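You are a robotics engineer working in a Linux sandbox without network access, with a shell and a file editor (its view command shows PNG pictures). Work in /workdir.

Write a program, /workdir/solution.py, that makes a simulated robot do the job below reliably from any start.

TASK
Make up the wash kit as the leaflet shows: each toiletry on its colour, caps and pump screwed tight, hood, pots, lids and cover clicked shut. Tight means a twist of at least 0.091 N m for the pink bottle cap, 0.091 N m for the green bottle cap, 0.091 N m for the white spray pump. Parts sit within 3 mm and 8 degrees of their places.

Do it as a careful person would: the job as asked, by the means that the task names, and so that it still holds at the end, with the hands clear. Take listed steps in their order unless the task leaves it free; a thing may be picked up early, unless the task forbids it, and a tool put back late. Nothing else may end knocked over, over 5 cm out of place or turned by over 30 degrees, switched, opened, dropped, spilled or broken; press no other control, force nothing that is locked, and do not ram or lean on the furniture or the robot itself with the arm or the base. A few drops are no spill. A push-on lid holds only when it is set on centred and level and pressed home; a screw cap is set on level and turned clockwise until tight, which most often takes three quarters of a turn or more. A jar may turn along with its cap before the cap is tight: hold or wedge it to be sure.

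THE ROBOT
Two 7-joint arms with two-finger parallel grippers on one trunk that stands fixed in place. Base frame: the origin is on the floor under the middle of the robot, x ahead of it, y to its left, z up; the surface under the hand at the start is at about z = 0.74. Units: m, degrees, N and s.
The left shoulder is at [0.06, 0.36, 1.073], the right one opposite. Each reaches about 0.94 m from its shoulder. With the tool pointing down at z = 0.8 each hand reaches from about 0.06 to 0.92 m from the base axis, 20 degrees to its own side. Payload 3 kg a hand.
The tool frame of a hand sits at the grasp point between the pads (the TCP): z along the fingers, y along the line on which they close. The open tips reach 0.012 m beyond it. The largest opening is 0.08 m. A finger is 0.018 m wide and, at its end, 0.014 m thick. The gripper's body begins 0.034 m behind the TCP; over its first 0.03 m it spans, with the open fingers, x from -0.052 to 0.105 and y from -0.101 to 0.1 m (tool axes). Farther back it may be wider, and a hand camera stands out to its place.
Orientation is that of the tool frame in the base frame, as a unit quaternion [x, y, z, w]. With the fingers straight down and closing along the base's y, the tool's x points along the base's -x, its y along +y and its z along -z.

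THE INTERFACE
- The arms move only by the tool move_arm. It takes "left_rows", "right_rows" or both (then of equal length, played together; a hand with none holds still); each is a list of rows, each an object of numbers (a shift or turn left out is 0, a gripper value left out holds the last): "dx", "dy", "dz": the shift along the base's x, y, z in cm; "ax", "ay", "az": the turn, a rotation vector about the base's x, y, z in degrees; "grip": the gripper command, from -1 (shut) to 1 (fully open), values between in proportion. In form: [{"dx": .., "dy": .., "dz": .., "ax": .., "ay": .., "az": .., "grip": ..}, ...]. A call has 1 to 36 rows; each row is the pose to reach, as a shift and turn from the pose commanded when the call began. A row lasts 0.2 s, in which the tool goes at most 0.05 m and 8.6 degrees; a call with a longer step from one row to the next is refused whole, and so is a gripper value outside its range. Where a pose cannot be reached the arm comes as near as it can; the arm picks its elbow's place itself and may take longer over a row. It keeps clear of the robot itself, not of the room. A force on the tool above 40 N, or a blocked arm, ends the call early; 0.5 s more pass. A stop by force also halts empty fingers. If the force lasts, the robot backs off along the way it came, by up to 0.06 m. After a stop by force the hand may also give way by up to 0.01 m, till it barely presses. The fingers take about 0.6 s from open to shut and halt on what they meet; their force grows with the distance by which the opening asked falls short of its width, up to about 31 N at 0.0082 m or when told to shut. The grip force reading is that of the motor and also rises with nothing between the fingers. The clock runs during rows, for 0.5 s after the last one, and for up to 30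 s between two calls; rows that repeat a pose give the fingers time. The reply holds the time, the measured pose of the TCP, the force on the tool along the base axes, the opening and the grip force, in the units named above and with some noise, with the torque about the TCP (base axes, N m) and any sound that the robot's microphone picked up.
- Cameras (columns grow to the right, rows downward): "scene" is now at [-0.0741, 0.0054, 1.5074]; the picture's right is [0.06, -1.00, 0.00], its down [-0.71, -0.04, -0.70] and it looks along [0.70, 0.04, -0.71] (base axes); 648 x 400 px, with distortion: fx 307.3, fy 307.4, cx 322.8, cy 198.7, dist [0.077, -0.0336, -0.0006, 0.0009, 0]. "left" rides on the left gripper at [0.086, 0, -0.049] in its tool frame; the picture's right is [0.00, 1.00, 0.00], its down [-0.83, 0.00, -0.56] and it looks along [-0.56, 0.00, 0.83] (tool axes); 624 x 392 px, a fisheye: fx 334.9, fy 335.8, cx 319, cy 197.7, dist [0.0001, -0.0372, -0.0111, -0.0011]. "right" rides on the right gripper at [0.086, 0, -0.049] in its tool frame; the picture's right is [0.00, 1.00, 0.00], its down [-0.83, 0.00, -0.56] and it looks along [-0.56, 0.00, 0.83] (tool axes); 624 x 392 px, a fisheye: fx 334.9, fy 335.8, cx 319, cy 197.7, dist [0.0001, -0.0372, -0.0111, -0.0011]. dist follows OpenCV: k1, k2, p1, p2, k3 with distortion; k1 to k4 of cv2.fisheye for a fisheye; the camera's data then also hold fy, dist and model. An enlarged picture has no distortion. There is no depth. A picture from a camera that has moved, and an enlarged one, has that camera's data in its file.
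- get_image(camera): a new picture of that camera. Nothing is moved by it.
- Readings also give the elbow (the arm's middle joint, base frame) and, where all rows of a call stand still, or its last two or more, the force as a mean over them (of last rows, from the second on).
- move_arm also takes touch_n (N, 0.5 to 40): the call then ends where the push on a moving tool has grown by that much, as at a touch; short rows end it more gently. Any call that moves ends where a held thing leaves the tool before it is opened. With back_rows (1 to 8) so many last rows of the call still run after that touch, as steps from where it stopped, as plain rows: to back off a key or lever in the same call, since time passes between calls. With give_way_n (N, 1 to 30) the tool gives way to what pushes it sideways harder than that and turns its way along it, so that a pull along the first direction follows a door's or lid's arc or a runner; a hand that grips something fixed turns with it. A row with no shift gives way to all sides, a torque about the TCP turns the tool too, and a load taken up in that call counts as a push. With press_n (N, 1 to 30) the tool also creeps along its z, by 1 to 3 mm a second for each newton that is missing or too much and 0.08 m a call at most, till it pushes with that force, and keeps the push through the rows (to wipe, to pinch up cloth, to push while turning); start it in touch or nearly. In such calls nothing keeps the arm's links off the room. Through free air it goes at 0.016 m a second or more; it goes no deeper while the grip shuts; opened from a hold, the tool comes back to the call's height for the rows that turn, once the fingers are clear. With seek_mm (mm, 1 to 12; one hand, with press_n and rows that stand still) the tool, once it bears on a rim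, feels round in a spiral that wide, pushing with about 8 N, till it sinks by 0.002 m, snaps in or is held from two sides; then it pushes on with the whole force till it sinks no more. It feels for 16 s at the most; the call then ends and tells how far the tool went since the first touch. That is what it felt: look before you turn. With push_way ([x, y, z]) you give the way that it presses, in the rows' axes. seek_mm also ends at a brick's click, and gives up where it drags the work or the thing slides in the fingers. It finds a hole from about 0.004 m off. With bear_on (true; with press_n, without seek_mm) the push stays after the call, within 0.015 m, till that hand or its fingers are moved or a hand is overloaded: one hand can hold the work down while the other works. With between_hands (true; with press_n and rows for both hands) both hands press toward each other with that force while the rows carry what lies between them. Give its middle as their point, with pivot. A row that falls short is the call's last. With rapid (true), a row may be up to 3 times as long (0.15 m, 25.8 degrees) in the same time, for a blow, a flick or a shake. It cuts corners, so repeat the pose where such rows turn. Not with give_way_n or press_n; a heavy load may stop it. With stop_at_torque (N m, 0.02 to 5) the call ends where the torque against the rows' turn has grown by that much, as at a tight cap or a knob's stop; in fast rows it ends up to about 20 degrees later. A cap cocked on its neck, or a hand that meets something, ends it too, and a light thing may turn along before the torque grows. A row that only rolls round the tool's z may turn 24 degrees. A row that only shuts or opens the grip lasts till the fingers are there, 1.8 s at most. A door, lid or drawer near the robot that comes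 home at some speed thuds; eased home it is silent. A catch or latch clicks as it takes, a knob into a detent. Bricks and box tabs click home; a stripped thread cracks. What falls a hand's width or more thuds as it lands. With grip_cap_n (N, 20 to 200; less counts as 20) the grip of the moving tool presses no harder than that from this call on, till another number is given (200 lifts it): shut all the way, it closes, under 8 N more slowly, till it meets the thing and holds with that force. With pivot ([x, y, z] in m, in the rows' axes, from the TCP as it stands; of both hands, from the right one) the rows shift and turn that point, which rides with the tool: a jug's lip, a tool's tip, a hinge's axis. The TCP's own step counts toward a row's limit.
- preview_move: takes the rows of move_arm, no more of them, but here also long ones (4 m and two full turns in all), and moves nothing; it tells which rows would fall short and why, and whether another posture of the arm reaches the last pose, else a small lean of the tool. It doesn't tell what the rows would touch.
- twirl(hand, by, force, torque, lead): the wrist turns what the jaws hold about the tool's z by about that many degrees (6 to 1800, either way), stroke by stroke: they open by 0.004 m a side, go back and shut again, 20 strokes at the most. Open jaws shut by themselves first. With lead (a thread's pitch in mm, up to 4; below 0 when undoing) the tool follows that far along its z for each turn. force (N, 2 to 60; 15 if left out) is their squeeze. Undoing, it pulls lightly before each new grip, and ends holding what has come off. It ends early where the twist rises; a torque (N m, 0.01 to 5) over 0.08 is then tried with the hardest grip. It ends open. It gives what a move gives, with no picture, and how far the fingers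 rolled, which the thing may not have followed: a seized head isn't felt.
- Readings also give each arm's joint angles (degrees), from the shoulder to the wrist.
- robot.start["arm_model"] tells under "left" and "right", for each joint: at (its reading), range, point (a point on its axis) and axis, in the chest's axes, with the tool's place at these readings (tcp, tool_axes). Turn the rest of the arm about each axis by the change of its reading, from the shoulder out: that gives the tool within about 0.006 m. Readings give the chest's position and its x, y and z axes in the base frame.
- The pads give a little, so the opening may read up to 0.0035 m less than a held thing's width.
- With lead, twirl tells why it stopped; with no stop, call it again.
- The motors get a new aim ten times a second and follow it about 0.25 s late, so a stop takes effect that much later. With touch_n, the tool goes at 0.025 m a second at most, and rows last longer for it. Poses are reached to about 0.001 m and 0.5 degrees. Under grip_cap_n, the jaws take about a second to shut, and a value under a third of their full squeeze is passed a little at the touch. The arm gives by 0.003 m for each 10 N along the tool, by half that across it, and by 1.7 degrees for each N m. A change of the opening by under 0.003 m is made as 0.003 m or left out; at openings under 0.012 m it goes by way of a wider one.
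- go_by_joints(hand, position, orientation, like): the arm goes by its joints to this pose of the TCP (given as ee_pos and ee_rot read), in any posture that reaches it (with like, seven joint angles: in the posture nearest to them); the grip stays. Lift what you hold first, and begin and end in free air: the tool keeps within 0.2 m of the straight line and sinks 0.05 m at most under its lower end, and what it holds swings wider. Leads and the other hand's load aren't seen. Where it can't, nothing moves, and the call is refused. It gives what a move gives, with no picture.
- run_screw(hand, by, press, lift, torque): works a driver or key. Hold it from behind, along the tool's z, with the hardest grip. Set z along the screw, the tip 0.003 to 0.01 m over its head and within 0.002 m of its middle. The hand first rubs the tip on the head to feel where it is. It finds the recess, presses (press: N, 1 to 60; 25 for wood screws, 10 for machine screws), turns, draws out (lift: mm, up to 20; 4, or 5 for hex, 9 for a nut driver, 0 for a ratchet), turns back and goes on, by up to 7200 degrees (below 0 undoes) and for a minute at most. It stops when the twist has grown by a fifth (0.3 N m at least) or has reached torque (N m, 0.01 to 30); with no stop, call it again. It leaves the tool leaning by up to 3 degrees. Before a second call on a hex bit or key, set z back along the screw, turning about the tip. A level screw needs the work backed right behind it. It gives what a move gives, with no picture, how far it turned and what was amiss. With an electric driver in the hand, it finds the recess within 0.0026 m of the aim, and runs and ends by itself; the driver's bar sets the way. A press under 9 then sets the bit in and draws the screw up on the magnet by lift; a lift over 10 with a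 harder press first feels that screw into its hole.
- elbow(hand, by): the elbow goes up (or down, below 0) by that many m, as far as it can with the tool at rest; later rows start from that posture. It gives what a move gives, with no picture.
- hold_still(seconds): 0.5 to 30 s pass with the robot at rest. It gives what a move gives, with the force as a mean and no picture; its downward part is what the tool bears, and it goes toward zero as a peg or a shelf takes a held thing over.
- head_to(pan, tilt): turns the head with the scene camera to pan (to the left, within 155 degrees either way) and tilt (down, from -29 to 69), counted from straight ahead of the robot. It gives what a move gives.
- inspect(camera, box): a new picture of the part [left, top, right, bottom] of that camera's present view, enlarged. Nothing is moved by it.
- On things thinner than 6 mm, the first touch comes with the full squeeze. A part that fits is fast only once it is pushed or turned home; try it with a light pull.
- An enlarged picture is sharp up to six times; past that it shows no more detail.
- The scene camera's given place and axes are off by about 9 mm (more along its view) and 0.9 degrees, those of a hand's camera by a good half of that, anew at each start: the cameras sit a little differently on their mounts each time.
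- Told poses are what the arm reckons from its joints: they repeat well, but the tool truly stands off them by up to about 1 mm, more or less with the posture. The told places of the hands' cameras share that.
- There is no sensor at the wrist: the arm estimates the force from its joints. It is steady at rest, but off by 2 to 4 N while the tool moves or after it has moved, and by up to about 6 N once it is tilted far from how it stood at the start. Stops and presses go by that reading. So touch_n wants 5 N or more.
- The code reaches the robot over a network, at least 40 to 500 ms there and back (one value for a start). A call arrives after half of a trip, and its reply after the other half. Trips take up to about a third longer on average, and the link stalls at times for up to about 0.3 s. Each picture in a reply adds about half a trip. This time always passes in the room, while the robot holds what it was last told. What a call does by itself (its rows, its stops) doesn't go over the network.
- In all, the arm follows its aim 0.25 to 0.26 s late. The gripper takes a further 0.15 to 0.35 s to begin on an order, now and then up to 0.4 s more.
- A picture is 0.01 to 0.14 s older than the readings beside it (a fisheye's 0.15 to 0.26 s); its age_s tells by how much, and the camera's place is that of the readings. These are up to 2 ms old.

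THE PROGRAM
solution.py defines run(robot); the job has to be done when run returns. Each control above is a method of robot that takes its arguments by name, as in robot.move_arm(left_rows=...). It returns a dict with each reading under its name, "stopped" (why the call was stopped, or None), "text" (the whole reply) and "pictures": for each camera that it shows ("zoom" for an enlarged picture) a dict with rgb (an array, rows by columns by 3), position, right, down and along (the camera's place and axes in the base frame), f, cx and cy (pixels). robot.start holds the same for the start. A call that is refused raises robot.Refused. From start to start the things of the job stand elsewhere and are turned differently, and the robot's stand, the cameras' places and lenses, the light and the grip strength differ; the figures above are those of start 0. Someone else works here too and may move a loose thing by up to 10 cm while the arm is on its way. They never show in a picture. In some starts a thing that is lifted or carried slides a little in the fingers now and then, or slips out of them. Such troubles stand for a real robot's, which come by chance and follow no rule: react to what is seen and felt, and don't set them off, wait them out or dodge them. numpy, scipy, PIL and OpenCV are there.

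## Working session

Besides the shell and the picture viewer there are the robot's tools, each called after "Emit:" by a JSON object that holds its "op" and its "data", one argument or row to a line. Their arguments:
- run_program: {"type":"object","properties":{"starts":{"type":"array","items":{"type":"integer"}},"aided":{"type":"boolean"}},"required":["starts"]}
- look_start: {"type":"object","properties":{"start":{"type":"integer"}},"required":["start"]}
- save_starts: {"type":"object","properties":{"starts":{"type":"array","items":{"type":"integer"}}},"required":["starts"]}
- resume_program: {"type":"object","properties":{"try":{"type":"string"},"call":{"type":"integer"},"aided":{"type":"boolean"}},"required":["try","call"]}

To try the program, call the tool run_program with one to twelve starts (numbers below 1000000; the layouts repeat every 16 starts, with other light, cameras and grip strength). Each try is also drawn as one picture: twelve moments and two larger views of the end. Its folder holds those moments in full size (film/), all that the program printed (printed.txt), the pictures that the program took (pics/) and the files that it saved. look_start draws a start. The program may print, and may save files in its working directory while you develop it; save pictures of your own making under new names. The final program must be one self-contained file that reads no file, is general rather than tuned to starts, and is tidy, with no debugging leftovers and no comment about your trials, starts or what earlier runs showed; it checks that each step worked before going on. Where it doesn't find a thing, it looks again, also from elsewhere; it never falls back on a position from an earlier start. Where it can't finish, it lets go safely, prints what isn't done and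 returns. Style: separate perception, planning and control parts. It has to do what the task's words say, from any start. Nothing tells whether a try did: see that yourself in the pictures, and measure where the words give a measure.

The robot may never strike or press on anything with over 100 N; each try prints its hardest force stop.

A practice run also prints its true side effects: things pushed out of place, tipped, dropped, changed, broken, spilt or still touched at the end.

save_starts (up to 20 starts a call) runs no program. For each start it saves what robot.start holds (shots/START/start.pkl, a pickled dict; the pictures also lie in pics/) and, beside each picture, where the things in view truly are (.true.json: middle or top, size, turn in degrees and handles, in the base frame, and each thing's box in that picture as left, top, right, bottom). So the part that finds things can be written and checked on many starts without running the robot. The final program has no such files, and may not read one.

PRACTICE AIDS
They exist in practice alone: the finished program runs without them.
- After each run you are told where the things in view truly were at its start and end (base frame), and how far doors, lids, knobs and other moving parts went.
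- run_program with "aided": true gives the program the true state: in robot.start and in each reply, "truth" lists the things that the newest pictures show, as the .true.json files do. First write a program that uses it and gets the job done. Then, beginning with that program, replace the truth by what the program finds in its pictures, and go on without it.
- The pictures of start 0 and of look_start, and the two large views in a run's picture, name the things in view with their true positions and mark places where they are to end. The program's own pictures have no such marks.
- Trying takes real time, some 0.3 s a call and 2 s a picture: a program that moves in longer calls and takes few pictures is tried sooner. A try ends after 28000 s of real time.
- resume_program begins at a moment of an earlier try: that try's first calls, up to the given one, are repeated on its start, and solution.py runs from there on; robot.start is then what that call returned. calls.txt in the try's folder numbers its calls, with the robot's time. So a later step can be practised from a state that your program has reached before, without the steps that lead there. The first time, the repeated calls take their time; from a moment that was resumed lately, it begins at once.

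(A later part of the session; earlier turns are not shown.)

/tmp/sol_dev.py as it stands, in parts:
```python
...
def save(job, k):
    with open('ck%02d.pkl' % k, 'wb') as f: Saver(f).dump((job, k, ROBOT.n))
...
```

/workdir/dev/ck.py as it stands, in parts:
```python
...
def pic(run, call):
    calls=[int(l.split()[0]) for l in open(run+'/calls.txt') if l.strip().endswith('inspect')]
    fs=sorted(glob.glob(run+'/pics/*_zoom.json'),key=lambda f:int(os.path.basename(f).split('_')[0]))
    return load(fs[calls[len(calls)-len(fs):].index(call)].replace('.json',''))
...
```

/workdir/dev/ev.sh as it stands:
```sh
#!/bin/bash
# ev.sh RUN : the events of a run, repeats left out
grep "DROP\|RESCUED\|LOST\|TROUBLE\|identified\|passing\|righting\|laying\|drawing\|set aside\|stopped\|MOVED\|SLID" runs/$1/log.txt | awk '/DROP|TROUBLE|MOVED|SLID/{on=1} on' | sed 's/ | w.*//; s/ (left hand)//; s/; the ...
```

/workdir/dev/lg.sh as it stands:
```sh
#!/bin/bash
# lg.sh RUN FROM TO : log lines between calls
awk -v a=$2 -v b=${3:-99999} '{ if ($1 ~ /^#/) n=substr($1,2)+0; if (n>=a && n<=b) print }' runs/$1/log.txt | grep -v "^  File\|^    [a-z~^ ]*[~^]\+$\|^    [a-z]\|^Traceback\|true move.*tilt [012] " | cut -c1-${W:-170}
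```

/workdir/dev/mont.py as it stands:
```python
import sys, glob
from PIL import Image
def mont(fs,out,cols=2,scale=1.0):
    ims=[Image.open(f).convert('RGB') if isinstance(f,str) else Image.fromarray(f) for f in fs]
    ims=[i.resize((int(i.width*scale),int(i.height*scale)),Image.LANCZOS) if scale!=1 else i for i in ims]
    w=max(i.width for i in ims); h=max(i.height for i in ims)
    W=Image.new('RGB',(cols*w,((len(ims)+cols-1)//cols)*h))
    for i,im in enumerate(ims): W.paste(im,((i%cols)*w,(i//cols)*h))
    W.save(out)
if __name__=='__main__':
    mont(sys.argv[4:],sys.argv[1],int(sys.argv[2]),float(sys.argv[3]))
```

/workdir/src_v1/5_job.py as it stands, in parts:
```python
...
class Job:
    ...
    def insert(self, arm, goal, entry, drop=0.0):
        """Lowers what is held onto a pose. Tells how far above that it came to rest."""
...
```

```bash
cd /workdir; python3 - <<'E'
import sys; sys.path.insert(0,'dev')
from ck import *
r='runs/045_start64'
cs=[int(l.split()[0]) for l in open(r+'/calls.txt') if l.strip().endswith('inspect')]
ims=[pic(r,c)['rgb'] for c in cs if 167<=c<=173]
Image.fromarray(np.hstack([cv2.resize(i,(520,520)) for i in ims])).save('/tmp/m.png')
E
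sed -n 355,362p runs/045_start64/calls.txt | cut -c1-200
```

```text
355 721.1 s move_arm
356 722.9 s move_arm
357 724.9 s move_arm
358 726.1 s move_arm
359 727.0 s move_arm
360 728.1 s move_arm
361 731.8 s move_arm
362 731.9 s inspect
```

View /tmp/m.png

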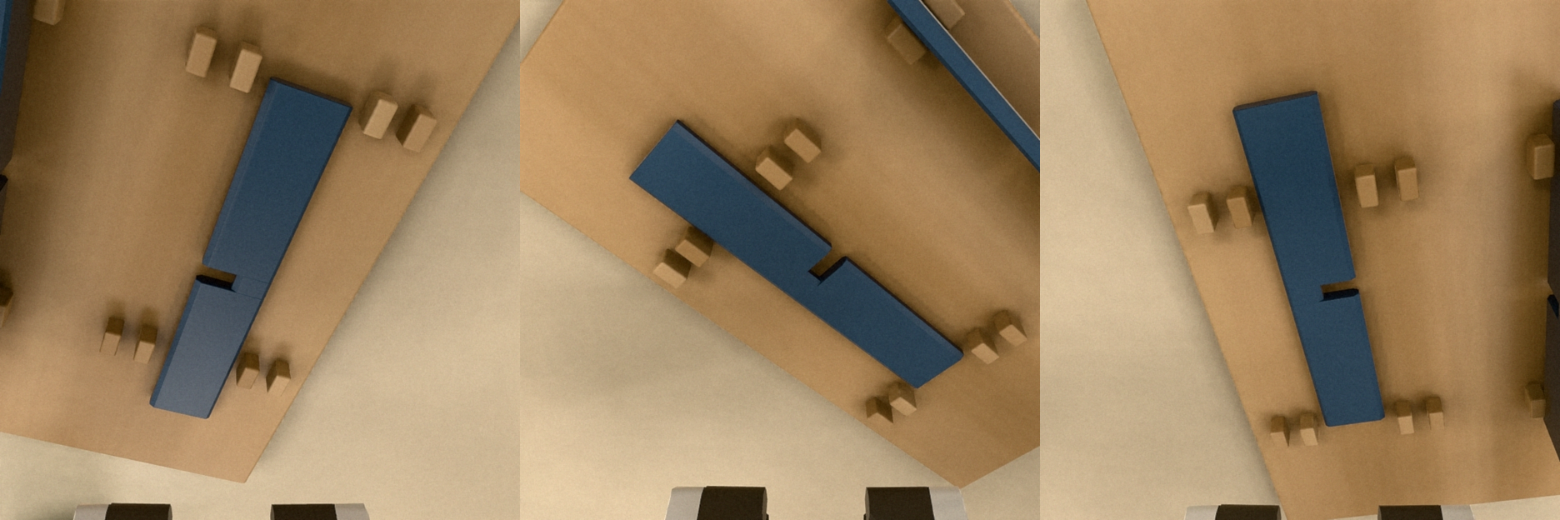

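```bash
cd /workdir; n=$(grep -n "DROP pump" runs/045_start65/log.txt | cut -d: -f1); sed -n "$n,\$p" runs/045_start65/log.txt | awk '/LOST/{exit} {print}' | grep -v "option\|examine\|search\|^  File\|^    [a-z~^ ]\|Traceback" | cut -c1-190 | head -50
```

```text
DROP pump row 8/29 at (707.5 -315.9 804.7 y35.6) gap to case 218
#471 TROUBLE the pump is not where it was | w35.3 f[-1.0 0.3 -0.3] 
#474   identified stand (717.0 -168.4 739.2 y-84.0) 0.63 None
#480   kept pump 0.18 (724.1 -233.0 751.2 y-84.0) 0.00
#480   identified pump (744.7 -296.6 749.5 y177.1) 0.80 fallen ERR [2.1 -0.6] 
#482   saw blue bottle (698.7 -52.3 743.7 y-90.0) 1.00 moved [0.0 -0.0 0.6] 0.00 ERR [0.7 -0.3] 0
#482 TROUBLE there is no way to take the pump | w39.4 f[-2.4 -0.6 0.9] 
#484 TROUBLE there is no way to get at the pump | w39.4 f[-2.4 -0.6 0.9] 
#486   saw blue bottle (698.8 -52.0 743.7 y-90.0) 1.00 moved [0.1 0.3 0.5] 0.00 ERR [0.8 -0.0] 0
#486 TROUBLE there is no way to take the pump | w39.4 f[-1.2 -0.2 0.3] 
#488 TROUBLE there is no way to get at the pump | w39.4 f[-1.2 -0.2 0.3] 
#490   saw blue bottle (698.7 -52.0 743.7 y-90.0) 0.99 moved [-0.1 0.0 0.5] 0.00 ERR [0.7 -0.0] 0
#490 TROUBLE there is no way to take the pump | w39.4 f[-1.1 -0.2 0.3] 
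#492 TROUBLE there is no way to get at the pump | w39.4 f[-1.1 -0.2 0.3] 
#494   saw blue bottle (698.7 -52.1 743.7 y-90.0) 1.00 moved [0.0 -0.0 0.5] 0.00 ERR [0.7 -0.1] 0
#494 TROUBLE there is no way to take the pump | w39.4 f[-1.2 -0.2 0.3] 
    _pack(self, name)
<run_path>.Blocked: there is no way to take the pump
```

```bash
cd /workdir; n=$(grep -n "DROP soap lid" runs/045_start66/log.txt | cut -d: -f1); sed -n "$n,\$p" runs/045_start66/log.txt | awk '/LOST/{exit} {print}' | grep -v "option\|examine\|search\|^  File\|^    [a-z~^ ]\|Traceback" | cut -c1-190 | head -20; echo; W=170 dev/ev.sh 045_start68 | sed -n '/DROP second nozzle/,$p' | head -90
```

```text
DROP soap lid row 13/26 at (679.8 -19.0 858.4 y-0.5) gap to case -76
#878 TROUBLE the soap lid is not where it was | w53.8 f[1.2 0.4 -1.8] 
#883   identified soap lid (679.6 -21.8 787.1 y-86.6) 0.92 fallen
#889   identified soap lid (679.1 -22.0 788.4 y-87.8) 0.89 fallen
#889 TROUBLE there is no way to take the soap lid | w57.7 f[-0.1 -0.5 -1.1] 
#889 TROUBLE there is no way to get at the soap lid | w57.7 f[-0.1 -0.5 -1.1] 
#889 TROUBLE there is no way to take the soap lid | w57.7 f[-0.1 -0.5 -1.1] 
#889 TROUBLE there is no way to get at the soap lid | w57.7 f[-0.1 -0.5 -1.1] 
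#889 TROUBLE there is no way to take the soap lid | w57.7 f[-0.1 -0.5 -1.1] 
#889 TROUBLE there is no way to get at the soap lid | w57.7 f[-0.1 -0.5 -1.1] 
#889 TROUBLE there is no way to take the soap lid | w57.7 f[-0.1 -0.5 -1.1] 
#891   look over
#891     still pot lid 0.87
#893   saw purple pot (649.9 58.8 764.3 y-90.6) 0.99 moved [0.3 -0.2 0.3] -0.00
#895   saw pot lid (571.4 -384.3 739.8 y-90.0) 0.86 moved [-0.3 -0.2 0.1] 0.00
#896   plan pot lid right 1.14 take [-30.0 -0.0 0.0] put [-30.6 -0.0 0.0] at [0.0 0.0 15.5] drop 0.00
#898   saw pot lid (571.5 -384.2 740.4 y-90.0) 0.87 moved [0.1 0.1 0.7] -0.00
#901   took pot lid error [0.5 -0.2 0.2] 23.30 j[-27  20  47] m[437  72  17   0] | w42.4 f[-1.4 -0.2 -0.1] 
#902   in hand pot lid 0.88 [-0.1 -0.0 -0.1] [-0.3 -0.5 -0.0]
#904   carried pot lid 1.00 1.00 [-0.1 -0.0 0.1] [0.1 0.2 -0.0]

DROP second nozzle row 6/26 at (653.1 -276.6 760.2 y-22.5) gap to case 182
#456 TROUBLE the second nozzle is not where it was
#459   identified second nozzle (633.9 -280.6 740.1 y-90.0) 0.74 None ERR [-0.1 0.4] 
#466   laying second nozzle right take [16.5 1.9 1.4] put [90.0 1.0 0.0] tilts 139.85 139.00 [-1.6 8.9 6.3] (600.0 -292.1 754.1 y-10.0) 0.00
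      TRUE SLIDE second nozzle [-0.9 0.8 -0.2] tilt 138
#484   identified second nozzle (598.1 -291.1 753.9 y-6.7) 0.76 fallen ERR [0.3 -0.4] 
#485   laying second nozzle right take [90.8 1.4 -0.9] put [90.0 1.0 0.0] tilts 139.34 139.00 [-0.9 5.3 3.0] (600.0 -292.1 754.1 y-10.0) 0.00
      TRUE SLIDE second nozzle [0.3 -0.4 0.3] tilt 139
#501   identified second nozzle (598.7 -292.0 753.8 y1.2) 0.77 fallen ERR [-0.3 -0.2] 
#502   laying second nozzle right take [90.3 1.1 -0.3] put [90.0 1.0 0.0] tilts 139.11 139.00 [0.0 5.4 3.0] (600.0 -292.1 754.1 y0.0) 0.00
      TRUE SLIDE second nozzle [-0.1 0.2 0.1] tilt 138
#522   identified second nozzle (599.5 -291.5 753.9 y-1.7) 0.79 fallen ERR [-0.6 0.3] 
#523   laying second nozzle right take [89.6 1.5 0.5] put [90.0 1.0 0.0] tilts 139.52 139.00 [0.0 5.4 3.0] (600.0 -292.1 754.1 y0.0) 0.00
      TRUE SLIDE second nozzle [0.3 -0.9 0.4] tilt 138
#539   identified second nozzle (599.7 -292.2 753.4 y-61.8) 0.77 fallen ERR [-0.3 -0.4] 
#540   laying second nozzle right take [90.2 1.4 0.7] put [90.0 1.0 0.0] tilts 139.41 139.00 [-4.6 2.7 3.0] (600.0 -292.1 754.1 y-60.0) 0.00
      TRUE SLIDE second nozzle [0.2 -0.2 0.4] tilt 138
#558   identified second nozzle (599.5 -292.3 753.8 y-63.4) 0.76 fallen ERR [0.3 -0.5] 
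#559   laying second nozzle right take [90.5 1.7 1.5] put [90.0 1.0 0.0] tilts 139.72 139.00 [-4.6 2.7 3.0] (600.0 -292.1 754.1 y-60.0) 0.00
      TRUE SLIDE second nozzle [0.8 0.2 0.7] tilt 138
#575   identified second nozzle (600.2 -293.1 753.6 y42.9) 0.77 fallen ERR [0.0 -0.3] 
#575 TROUBLE the second nozzle does not stay upright
#576   laying second nozzle right take [85.4 1.7 -2.8] put [90.0 1.0 0.0] tilts 139.58 139.00 [1.1 1.3 -0.4] (600.0 -292.1 754.1 y40.0) 0.00
      TRUE SLIDE second nozzle [0.7 0.1 0.4] tilt 138
#592   identified second nozzle (599.3 -293.0 753.5 y-57.9) 0.78 fallen ERR [-0.5 -0.2] 
#593   laying second nozzle right take [91.2 1.7 -0.3] put [90.0 1.0 0.0] tilts 139.69 139.00 [-4.6 2.7 3.0] (600.0 -292.1 754.1 y-60.0) 0.00
      TRUE SLIDE second nozzle [0.2 -0.4 -0.1] tilt 138
#609   identified second nozzle (599.8 -290.8 753.6 y-0.3) 0.76 fallen ERR [-0.2 -0.0] 
#610   laying second nozzle right take [89.9 1.6 0.1] put [90.0 1.0 0.0] tilts 139.60 139.00 [0.0 5.4 3.0] (600.0 -292.1 754.1 y0.0) 0.00
      TRUE SLIDE second nozzle [0.1 0.1 0.1] tilt 138
#627   identified second nozzle (599.4 -292.4 753.8 y-0.9) 0.77 fallen ERR [-0.6 -0.6] 
#628   laying second nozzle right take [89.8 1.6 0.2] put [90.0 1.0 0.0] tilts 139.61 139.00 [0.0 5.4 3.0] (600.0 -292.1 754.1 y0.0) 0.00
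      TRUE SLIDE second nozzle [-0.1 0.3 0.1] tilt 138
#644   identified second nozzle (600.0 -292.8 753.7 y-0.9) 0.77 fallen ERR [-0.1 -0.1] 
#645   laying second nozzle right take [89.8 1.7 0.3] put [90.0 1.0 0.0] tilts 139.68 139.00 [0.0 5.4 3.0] (600.0 -292.1 754.1 y0.0) 0.00
      TRUE SLIDE second nozzle [0.4 0.0 -0.6] tilt 138
#661   identified second nozzle (600.5 -295.1 753.6 y-0.4) 0.77 fallen ERR [0.5 -0.3] 
#662   laying second nozzle right take [89.9 1.7 0.1] put [90.0 1.0 0.0] tilts 139.68 139.00 [0.0 5.4 3.0] (600.0 -292.1 754.1 y0.0) 0.00
      TRUE SLIDE second nozzle [0.2 0.4 -0.1] tilt 138
#678   identified second nozzle (600.0 -293.5 753.9 y-0.3) 0.77 fallen ERR [-0.0 -0.7] 
#678 TROUBLE the second nozzle does not stay upright
#679   laying second nozzle right take [89.9 1.5 0.1] put [90.0 1.0 0.0] tilts 139.48 139.00 [0.0 5.4 3.0] (600.0 -292.1 754.1 y0.0) 0.00
      TRUE SLIDE second nozzle [0.5 -0.8 -0.2] tilt 138
#699   identified second nozzle (600.2 -292.1 753.8 y-1.0) 0.76 fallen ERR [0.1 -0.4] 
#700   laying second nozzle right take [89.8 1.4 0.3] put [90.0 1.0 0.0] tilts 139.42 139.00 [0.0 5.4 3.0] (600.0 -292.1 754.1 y0.0) 0.00
      stopped #706 stopped in row 6 (right hand): the held thing left the tool
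#706 TROUBLE the second nozzle is not where it was
#709   identified second nozzle (596.4 -350.5 740.1 y-90.0) 0.80 None ERR [0.4 0.5] 
#716   righting second nozzle right take [96.9 -45.1 1.4] put [96.5 10.0 -0.0] tilts 63.08 8.00 [0.0 7.2 15.0] (620.2 -461.7 741.0 y-173.5) 0
#717   righting second nozzle right take [96.9 -45.1 1.4] put [96.5 10.0 -0.0] tilts 63.08 8.00 [0.0 7.2 15.0] (620.2 -461.7 741.0 y-173.5) 0
#719 TROUBLE there is no way to take the second nozzle
#724 set aside pot lid (558.1 -370.0 740.0 y-90.0) (560.0 -540.0 740.1 y-90.0)
#736   righting second nozzle right take [96.9 -45.1 1.4] put [126.5 10.0 0.0] tilts 63.08 8.00 [0.0 7.2 15.0] (581.0 -361.4 741.0 y-143.5) 0
      TRUE SLIDE second nozzle [-0.6 -0.9 0.5] tilt 9
#754   identified second nozzle (580.8 -361.2 740.0 y-143.4) 0.86 None ERR [-0.2 -0.2] 
RESCUED second nozzle
DROP pink cap row 12/19 at (648.8 2.7 825.2 y30.1) gap to case -49
#857 TROUBLE the pink cap is not where it was
#863   identified pink cap (635.9 11.0 767.5 y-18.3) 0.92 fallen ERR [-0.0 -0.4] 
#869 TROUBLE there is no way to take the pink cap
#872   drawing pink cap [180.0 -0.0 0.0] [-55.2 9.1] -2.86
#880   identified pink cap (607.0 15.3 765.9 y-90.6) 0.65 fallen ERR [-1.2 -0.9] 
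#881   righting pink cap left take [0.4 23.1 -1.0] put [-120.6 -50.0 -0.0] tilts 178.70 106.00 [-7.8 0.0 6.7] (544.4 40.5 758.2 y59.4) 0
#885 TROUBLE the fingers met something beside the pink cap
#886   righting pink cap left take [0.4 23.1 -1.0] put [-120.6 -50.0 -0.0] tilts 178.70 106.00 [-7.8 0.0 6.7] (544.4 40.5 758.2 y59.4) 0
#890 TROUBLE the fingers met something beside the pink cap
DROP green cap row 10/14 at (665.5 12.7 840.1 y-32.7) gap to case -57
#934 TROUBLE the green cap is not where it was
#939   identified green cap (604.1 73.8 765.4 y27.6) 0.92 fallen ERR [-1.7 -1.3] 
#945 TROUBLE there is no way to take the green cap
#948   drawing green cap [-165.0 -0.0 0.0] [-2.8 59.9] -4.68
#956 TROUBLE the green cap is not where it was
#960   identified green cap (592.9 76.8 758.6 y-170.2) 0.79 fallen ERR [2.1 -1.0] 
#966 TROUBLE there is no way to take the green cap
#969   drawing green cap [-30.0 -0.0 0.0] [35.1 48.6] -4.06
#977   identified green cap (590.8 104.0 761.7 y-2.3) 0.77 fallen ERR [-1.9 -0.4] 
#980   drawing green cap [-30.0 -0.0 0.0] [38.9 45.7] -14.29
#990   identified green cap (616.4 115.2 739.0 y-90.0) 0.87 None ERR [2.4 -1.8] 
#997   laying green cap left take [91.9 -7.7 0.0] put [-90.0 -6.0 0.0] tilts 88.31 90.00 [0.0 8.0 11.2] (630.0 138.6 752.6 y180.0) 0.00
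      stopped #998 stopped in row 13: the force on the tool passed its limit at 43 N (the readings are from after the stop)
#998 TROUBLE the left hand was stopped: stopped in row 13: the force on the tool passed its limit at 43 N (the readings are from after the stop)
#1007 TROUBLE the pump is not where it was
#1050   righting pink cap left take [0.4 23.1 -1.0] put [-120.6 -50.0 -0.0] tilts 178.70 106.00 [-3.3 0.0 4.7] (574.4 -109.5 758.2 y59.4) 0
#1055   righting pink cap left take [0.4 23.1 -1.0] put [-120.6 -50.0 -0.0] tilts 178.70 106.00 [-3.3 0.0 4.7] (574.4 -109.5 758.2 y59.4) 0
#1060 TROUBLE the fingers did not close on the pink cap
#1066 TROUBLE the fingers did not close on the pink cap
LOST ['pink cap', 'green cap']
#1099   MOVED orange pot
#1101   identified orange pot (556.0 147.5 738.9 y-90.0) 0.87 None ERR [-0.0 -0.5] 
      TRUE SLIDE soap holder [-0.0 -0.2 3.5] tilt 1
```

```bash
cd /workdir; W=175 dev/lg.sh 045_start68 1095 1190 | grep -v "option\|examine\|search\|still" | head -60; grep -n "true move yellow" runs/045_start68/log.txt | head
```

```text
#1095   took pink cap error [-0.1 -0.0 -0.7] 0.20 j[-8  3 49] m[ 537 -131   12   59] | w23.0 f[-1.8 -1.3 0.6] 
#1096 TROUBLE the fingers did not close on the pink cap | w40.8 f[-2.0 -3.4 0.9] 
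    _pack(self, name)
<run_path>.Trouble: the fingers did not close on the pink cap

LOST ['pink cap', 'green cap']
== step 6 done; resume ck07 at call 1097; t 2501 cpu 561
#1099   look over
#1099   MOVED orange pot
#1101   identified orange pot (556.0 147.5 738.9 y-90.0) 0.87 None ERR [-0.0 -0.5] 
#1107   identified orange pot (555.5 148.2 739.7 y-90.0) 0.94 None ERR [-0.5 0.2] 
#1109   saw case (637.0 53.8 739.3 y-88.2) 0.91 moved [-0.2 1.6 0.3] -1.62 ERR [-0.0 -0.2] -0
#1111   saw soap holder (601.9 222.4 739.5 y-59.7) 1.00 moved [0.6 -0.5 0.5] -0.30 ERR [-0.1 -0.6] 0
#1112   plan soap holder left 5.33 take [-149.7 -0.0 0.0] put [-178.2 -0.0 0.0] at [0.0 0.0 23.0] drop 11
#1114   saw soap holder (601.9 221.7 739.8 y-59.6) 1.00 moved [0.0 -0.8 0.8] 0.06 ERR [-0.1 -1.3] 0
#1117   took soap holder error [0.6 -0.4 0.1] 23.10 j[  -1   23 -134] m[482  91  23   0] | w39.7 f[-2.0 -1.5 -1.2] 
#1118   in hand soap holder 1.00 [-0.3 0.1 -0.1] [-0.1 0.1 0.0]
      TRUE SLIDE soap holder [-0.0 -0.2 3.5] tilt 1
#1120   carried soap holder 0.37 0.76 [0.0 -0.0 -3.5] [-0.0 0.0 0.0]
#1120   SLID
#1121   saw case (636.3 53.5 739.6 y-88.0) 0.80 moved [-0.7 -0.3 0.6] 0.18 ERR [-0.7 -0.5] -0
#1122   over [0.0 0.0 0.5] [0.1 -0.2 -0.2]
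#1123   lowered [0.8 -0.8 22.9] [0.1 -0.1 -0.1] | w39.7 f[-2.8 -2.0 0.7] touch
#1124   urged [0.3 -0.4 23.0] | w39.7 f[-2.5 -2.3 0.8] touch
#1129   over [-0.3 0.1 -0.0] [0.1 -0.1 -0.1]
#1130   lowered [1.0 -0.6 23.0] [0.1 -0.1 -0.1] | w39.7 f[-2.6 -2.0 1.6] touch
#1131   urged [0.5 -0.5 23.0] | w39.7 f[-2.8 -1.8 0.5] touch
#1133   over [0.2 -0.3 0.3] [0.1 -0.1 -0.2]
#1134   lowered [0.8 -0.8 23.0] [0.1 -0.1 -0.1] | w39.7 f[-3.3 -1.1 1.2] touch
#1135   urged [0.8 -0.5 23.0] | w39.7 f[-3.1 -1.2 1.5] touch
#1140   over [0.1 0.2 -0.0] [-0.0 -0.1 0.2]
#1141   lowered [1.0 -0.3 23.1] [-0.0 -0.1 0.3] | w39.7 f[-2.8 -1.9 1.3] touch
#1142   urged [0.2 -0.3 23.2] | w39.7 f[-1.6 -2.3 0.1] touch
#1149   over [0.0 0.0 0.4] [0.1 -0.1 -0.2]
#1150   lowered [1.1 -0.8 22.8] [0.1 -0.1 -0.2] | w39.7 f[-2.3 -0.8 -2.6] touch
#1151   urged [0.6 -0.3 22.8] | w39.7 f[-2.7 -0.8 -1.4] touch
#1154   over [-0.3 0.1 0.5] [-0.1 0.0 0.2]
#1155   lowered [1.0 -0.6 22.8] [-0.1 0.0 0.2] | w39.7 f[-3.0 -2.6 -2.1] touch
#1156   urged [0.3 0.0 23.0] | w39.7 f[-2.5 -3.2 -1.9] touch
#1157 TROUBLE the soap holder does not go in | w39.7 f[-1.9 -2.3 -3.9] 
      true move yellow soap holder [610.0 53.0 779.0] -> [603.0 223.0 784.0] tilt 3 yaw -60.0
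#1162   look over
#1164   saw case (636.8 53.6 739.2 y-88.3) 0.92 moved [0.5 0.1 0.2] -0.30 ERR [-0.2 -0.4] -0
#1166   saw soap holder (603.2 222.0 739.4 y-59.8) 1.00 moved [1.2 0.3 0.4] -0.18 ERR [-0.8 -1.0] 0
#1167   plan soap holder left 5.80 take [-149.8 -0.0 0.0] put [-178.3 -0.0 0.0] at [0.0 0.0 23.0] drop 11
#1169   saw soap holder (603.4 221.5 739.7 y-59.6) 1.00 moved [0.2 -0.5 0.7] 0.16 ERR [-0.6 -1.5] 0
#1172   took soap holder error [0.4 -0.1 0.2] 23.00 j[ -30   27 -114] m[483  90  23   0] | w39.8 f[-1.4 -1.0 -0.8] 
#1173   in hand soap holder 1.00 [-0.1 0.1 -0.2] [-0.1 0.2 0.0]
      stopped #1174 stopped in row 6 (left hand): the held thing left the tool; the commanded pose is now the measured one
#1174 TROUBLE the soap holder is not where it was | w30.9 f[-3.9 -1.0 -2.0] 
#1177   identified soap holder (600.2 223.8 738.9 y-61.4) 0.87 None ERR [0.2 -0.2] -0
#1183   identified soap holder (599.6 223.4 739.9 y28.7) 0.94 None ERR [-0.4 -0.6] -0
#1185   look over
#1187   saw case (636.8 53.3 739.1 y-88.4) 0.92 moved [0.0 -0.3 0.1] -0.05 ERR [-0.2 -0.7] -0
#1189   saw soap holder (599.7 223.2 739.6 y28.6) 1.00 moved [0.1 -0.2 0.6] -0.04 ERR [-0.3 -0.8] -0
#1190   plan soap holder left 6.62 take [-151.4 -0.0 0.0] put [-178.4 -0.0 0.0] at [0.0 0.0 23.0] drop 11
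1069:      true move yellow soap holder [602.0 223.0 748.0] -> [611.0 54.0 788.0] tilt 1 yaw -88.0
1074:      true move yellow soap holder [611.0 54.0 788.0] -> [610.0 53.0 775.0] tilt 0 yaw -88.0
1094:      true move yellow soap holder [610.0 53.0 779.0] -> [603.0 223.0 784.0] tilt 3 yaw -60.0
1095:      true move yellow soap holder [603.0 223.0 784.0] -> [603.0 222.0 749.0] tilt 2 yaw -60.0
1129:      true move yellow soap holder [600.0 224.0 748.0] -> [611.0 54.0 791.0] tilt 0 yaw -89.0
1132:      true move yellow soap holder [611.0 54.0 791.0] -> [611.0 53.0 775.0] tilt 0 yaw -88.0
1152:      true move yellow soap holder [611.0 52.0 780.0] -> [600.0 224.0 783.0] tilt 2 yaw -61.0
1153:      true move yellow soap holder [600.0 224.0 783.0] -> [601.0 224.0 749.0] tilt 1 yaw -61.0
1164:      true move yellow soap holder [601.0 223.0 748.0] -> [611.0 54.0 791.0] tilt 0 yaw -88.0
1167:      true move yellow soap holder [611.0 54.0 791.0] -> [611.0 53.0 775.0] tilt 0 yaw -88.0
```

```bash
cd /workdir; grep -h "DROP\|RESCUED\|LOST" runs/04[45]_start*/log.txt | awk '/DROP/{if(l)print l, "??"; l=$0} /RESCUED/{print l, "ok"; l=""} /LOST/{if(l)print l,"LOST"; l=""}' | sed 's/row.*gap to case//' | awk '{g=$(NF-1); if (g<10) print}' | sort | cut -c6-
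```

```text
blue bottle  -24 ok
blue bottle  -39 LOST
green bottle  -52 ok
green bottle  -63 LOST
green bottle  4 LOST
green cap  -53 ok
green cap  -57 LOST
long divider  -11 LOST
long divider  3 ok
orange pot  -53 ok
orange pot  -53 ok
orange pot  -54 ok
orange pot  -8 ok
pink bottle  -43 LOST
pink bottle  -52 ok
pink bottle  -52 ok
pink cap  -49 ??
purple pot  -42 ok
second nozzle  -24 LOST
soap  -23 ok
soap  -47 ok
soap lid  -56 ok
soap lid  -65 ok
soap lid  -76 LOST
```

```bash
cd /workdir; grep -n "true move yellow\|TROUBLE\|stopped\|LOST" runs/045_start68/log.txt | tail -22 | cut -c1-160; grep -n "holder" runs/045_start68/log.txt | tail -12 | cut -c1-160
```

```text
1199:      true move yellow soap holder [602.0 224.0 748.0] -> [611.0 54.0 791.0] tilt 0 yaw -88.0
1202:      true move yellow soap holder [611.0 54.0 791.0] -> [611.0 54.0 775.0] tilt 0 yaw -88.0
1221:#1333 TROUBLE the soap holder does not go in | w39.8 f[-0.7 -1.5 -1.4] 
1222:      true move yellow soap holder [610.0 52.0 779.0] -> [602.0 223.0 783.0] tilt 2 yaw -61.0
1223:      true move yellow soap holder [602.0 224.0 784.0] -> [603.0 224.0 749.0] tilt 1 yaw -61.0
1234:      true move yellow soap holder [602.0 223.0 748.0] -> [611.0 54.0 792.0] tilt 0 yaw -88.0
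1237:      true move yellow soap holder [611.0 54.0 792.0] -> [611.0 53.0 775.0] tilt 0 yaw -88.0
1256:#1388 TROUBLE the soap holder does not go in | w39.7 f[-3.1 -2.5 -3.0] 
1257:      true move yellow soap holder [610.0 52.0 779.0] -> [602.0 224.0 783.0] tilt 2 yaw -61.0
1258:      true move yellow soap holder [603.0 224.0 783.0] -> [603.0 223.0 748.0] tilt 1 yaw -61.0
1269:      true move yellow soap holder [603.0 223.0 748.0] -> [610.0 55.0 791.0] tilt 0 yaw -88.0
1272:      true move yellow soap holder [610.0 55.0 791.0] -> [610.0 53.0 775.0] tilt 0 yaw -88.0
1291:#1445 TROUBLE the soap holder does not go in | w39.7 f[-2.4 -0.7 -1.4] 
1292:      true move yellow soap holder [611.0 52.0 779.0] -> [603.0 223.0 783.0] tilt 2 yaw -61.0
1293:      true move yellow soap holder [604.0 223.0 783.0] -> [605.0 223.0 749.0] tilt 1 yaw -61.0
1304:      true move yellow soap holder [604.0 222.0 748.0] -> [610.0 54.0 792.0] tilt 0 yaw -88.0
1307:      true move yellow soap holder [610.0 54.0 792.0] -> [611.0 53.0 775.0] tilt 0 yaw -88.0
1326:#1504 TROUBLE the soap holder does not go in | w39.7 f[-3.9 -1.4 -0.7] 
1350:LOST ['soap holder', 'orange pot', 'tube']
1351:      true move yellow soap holder [611.0 52.0 780.0] -> [492.0 84.0 746.0] tilt 80 yaw -76.0
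1352:      stopped #1505 stopped in row 13 (left hand): the held thing left the tool; the commanded pose is now the measured one
1395:      true move yellow soap holder [492.0 84.0 746.0] -> [321.0 864.0 23.0] tilt 90 yaw -99.0
1302:#1465   took soap holder error [0.4 -0.1 0.1] 23.20 j[-63  43 -97] m[483  91  23   0] | w39.7 f[-3.0 -2.0 -0.4] 
1303:#1466   in hand soap holder 1.00 [-0.7 0.1 -0.2] [-0.1 0.2 -0.0]
1304:      true move yellow soap holder [604.0 222.0 748.0] -> [610.0 54.0 792.0] tilt 0 yaw -88.0
1305:#1468   carried soap holder 0.83 0.83 [-0.2 -0.0 0.3] [-0.1 1.3 -0.0]
1307:      true move yellow soap holder [610.0 54.0 792.0] -> [611.0 53.0 775.0] tilt 0 yaw -88.0
1326:#1504 TROUBLE the soap holder does not go in | w39.7 f[-3.9 -1.4 -0.7] 
1348:<run_path>.Trouble: the soap holder does not go in
1350:LOST ['soap holder', 'orange pot', 'tube']
1351:      true move yellow soap holder [611.0 52.0 780.0] -> [492.0 84.0 746.0] tilt 80 yaw -76.0
1374:<run_path>.Trouble: the soap holder does not go in
1393:<run_path>.Missing: the soap holder is not where it was
1395:      true move yellow soap holder [492.0 84.0 746.0] -> [321.0 864.0 23.0] tilt 90 yaw -99.0
```

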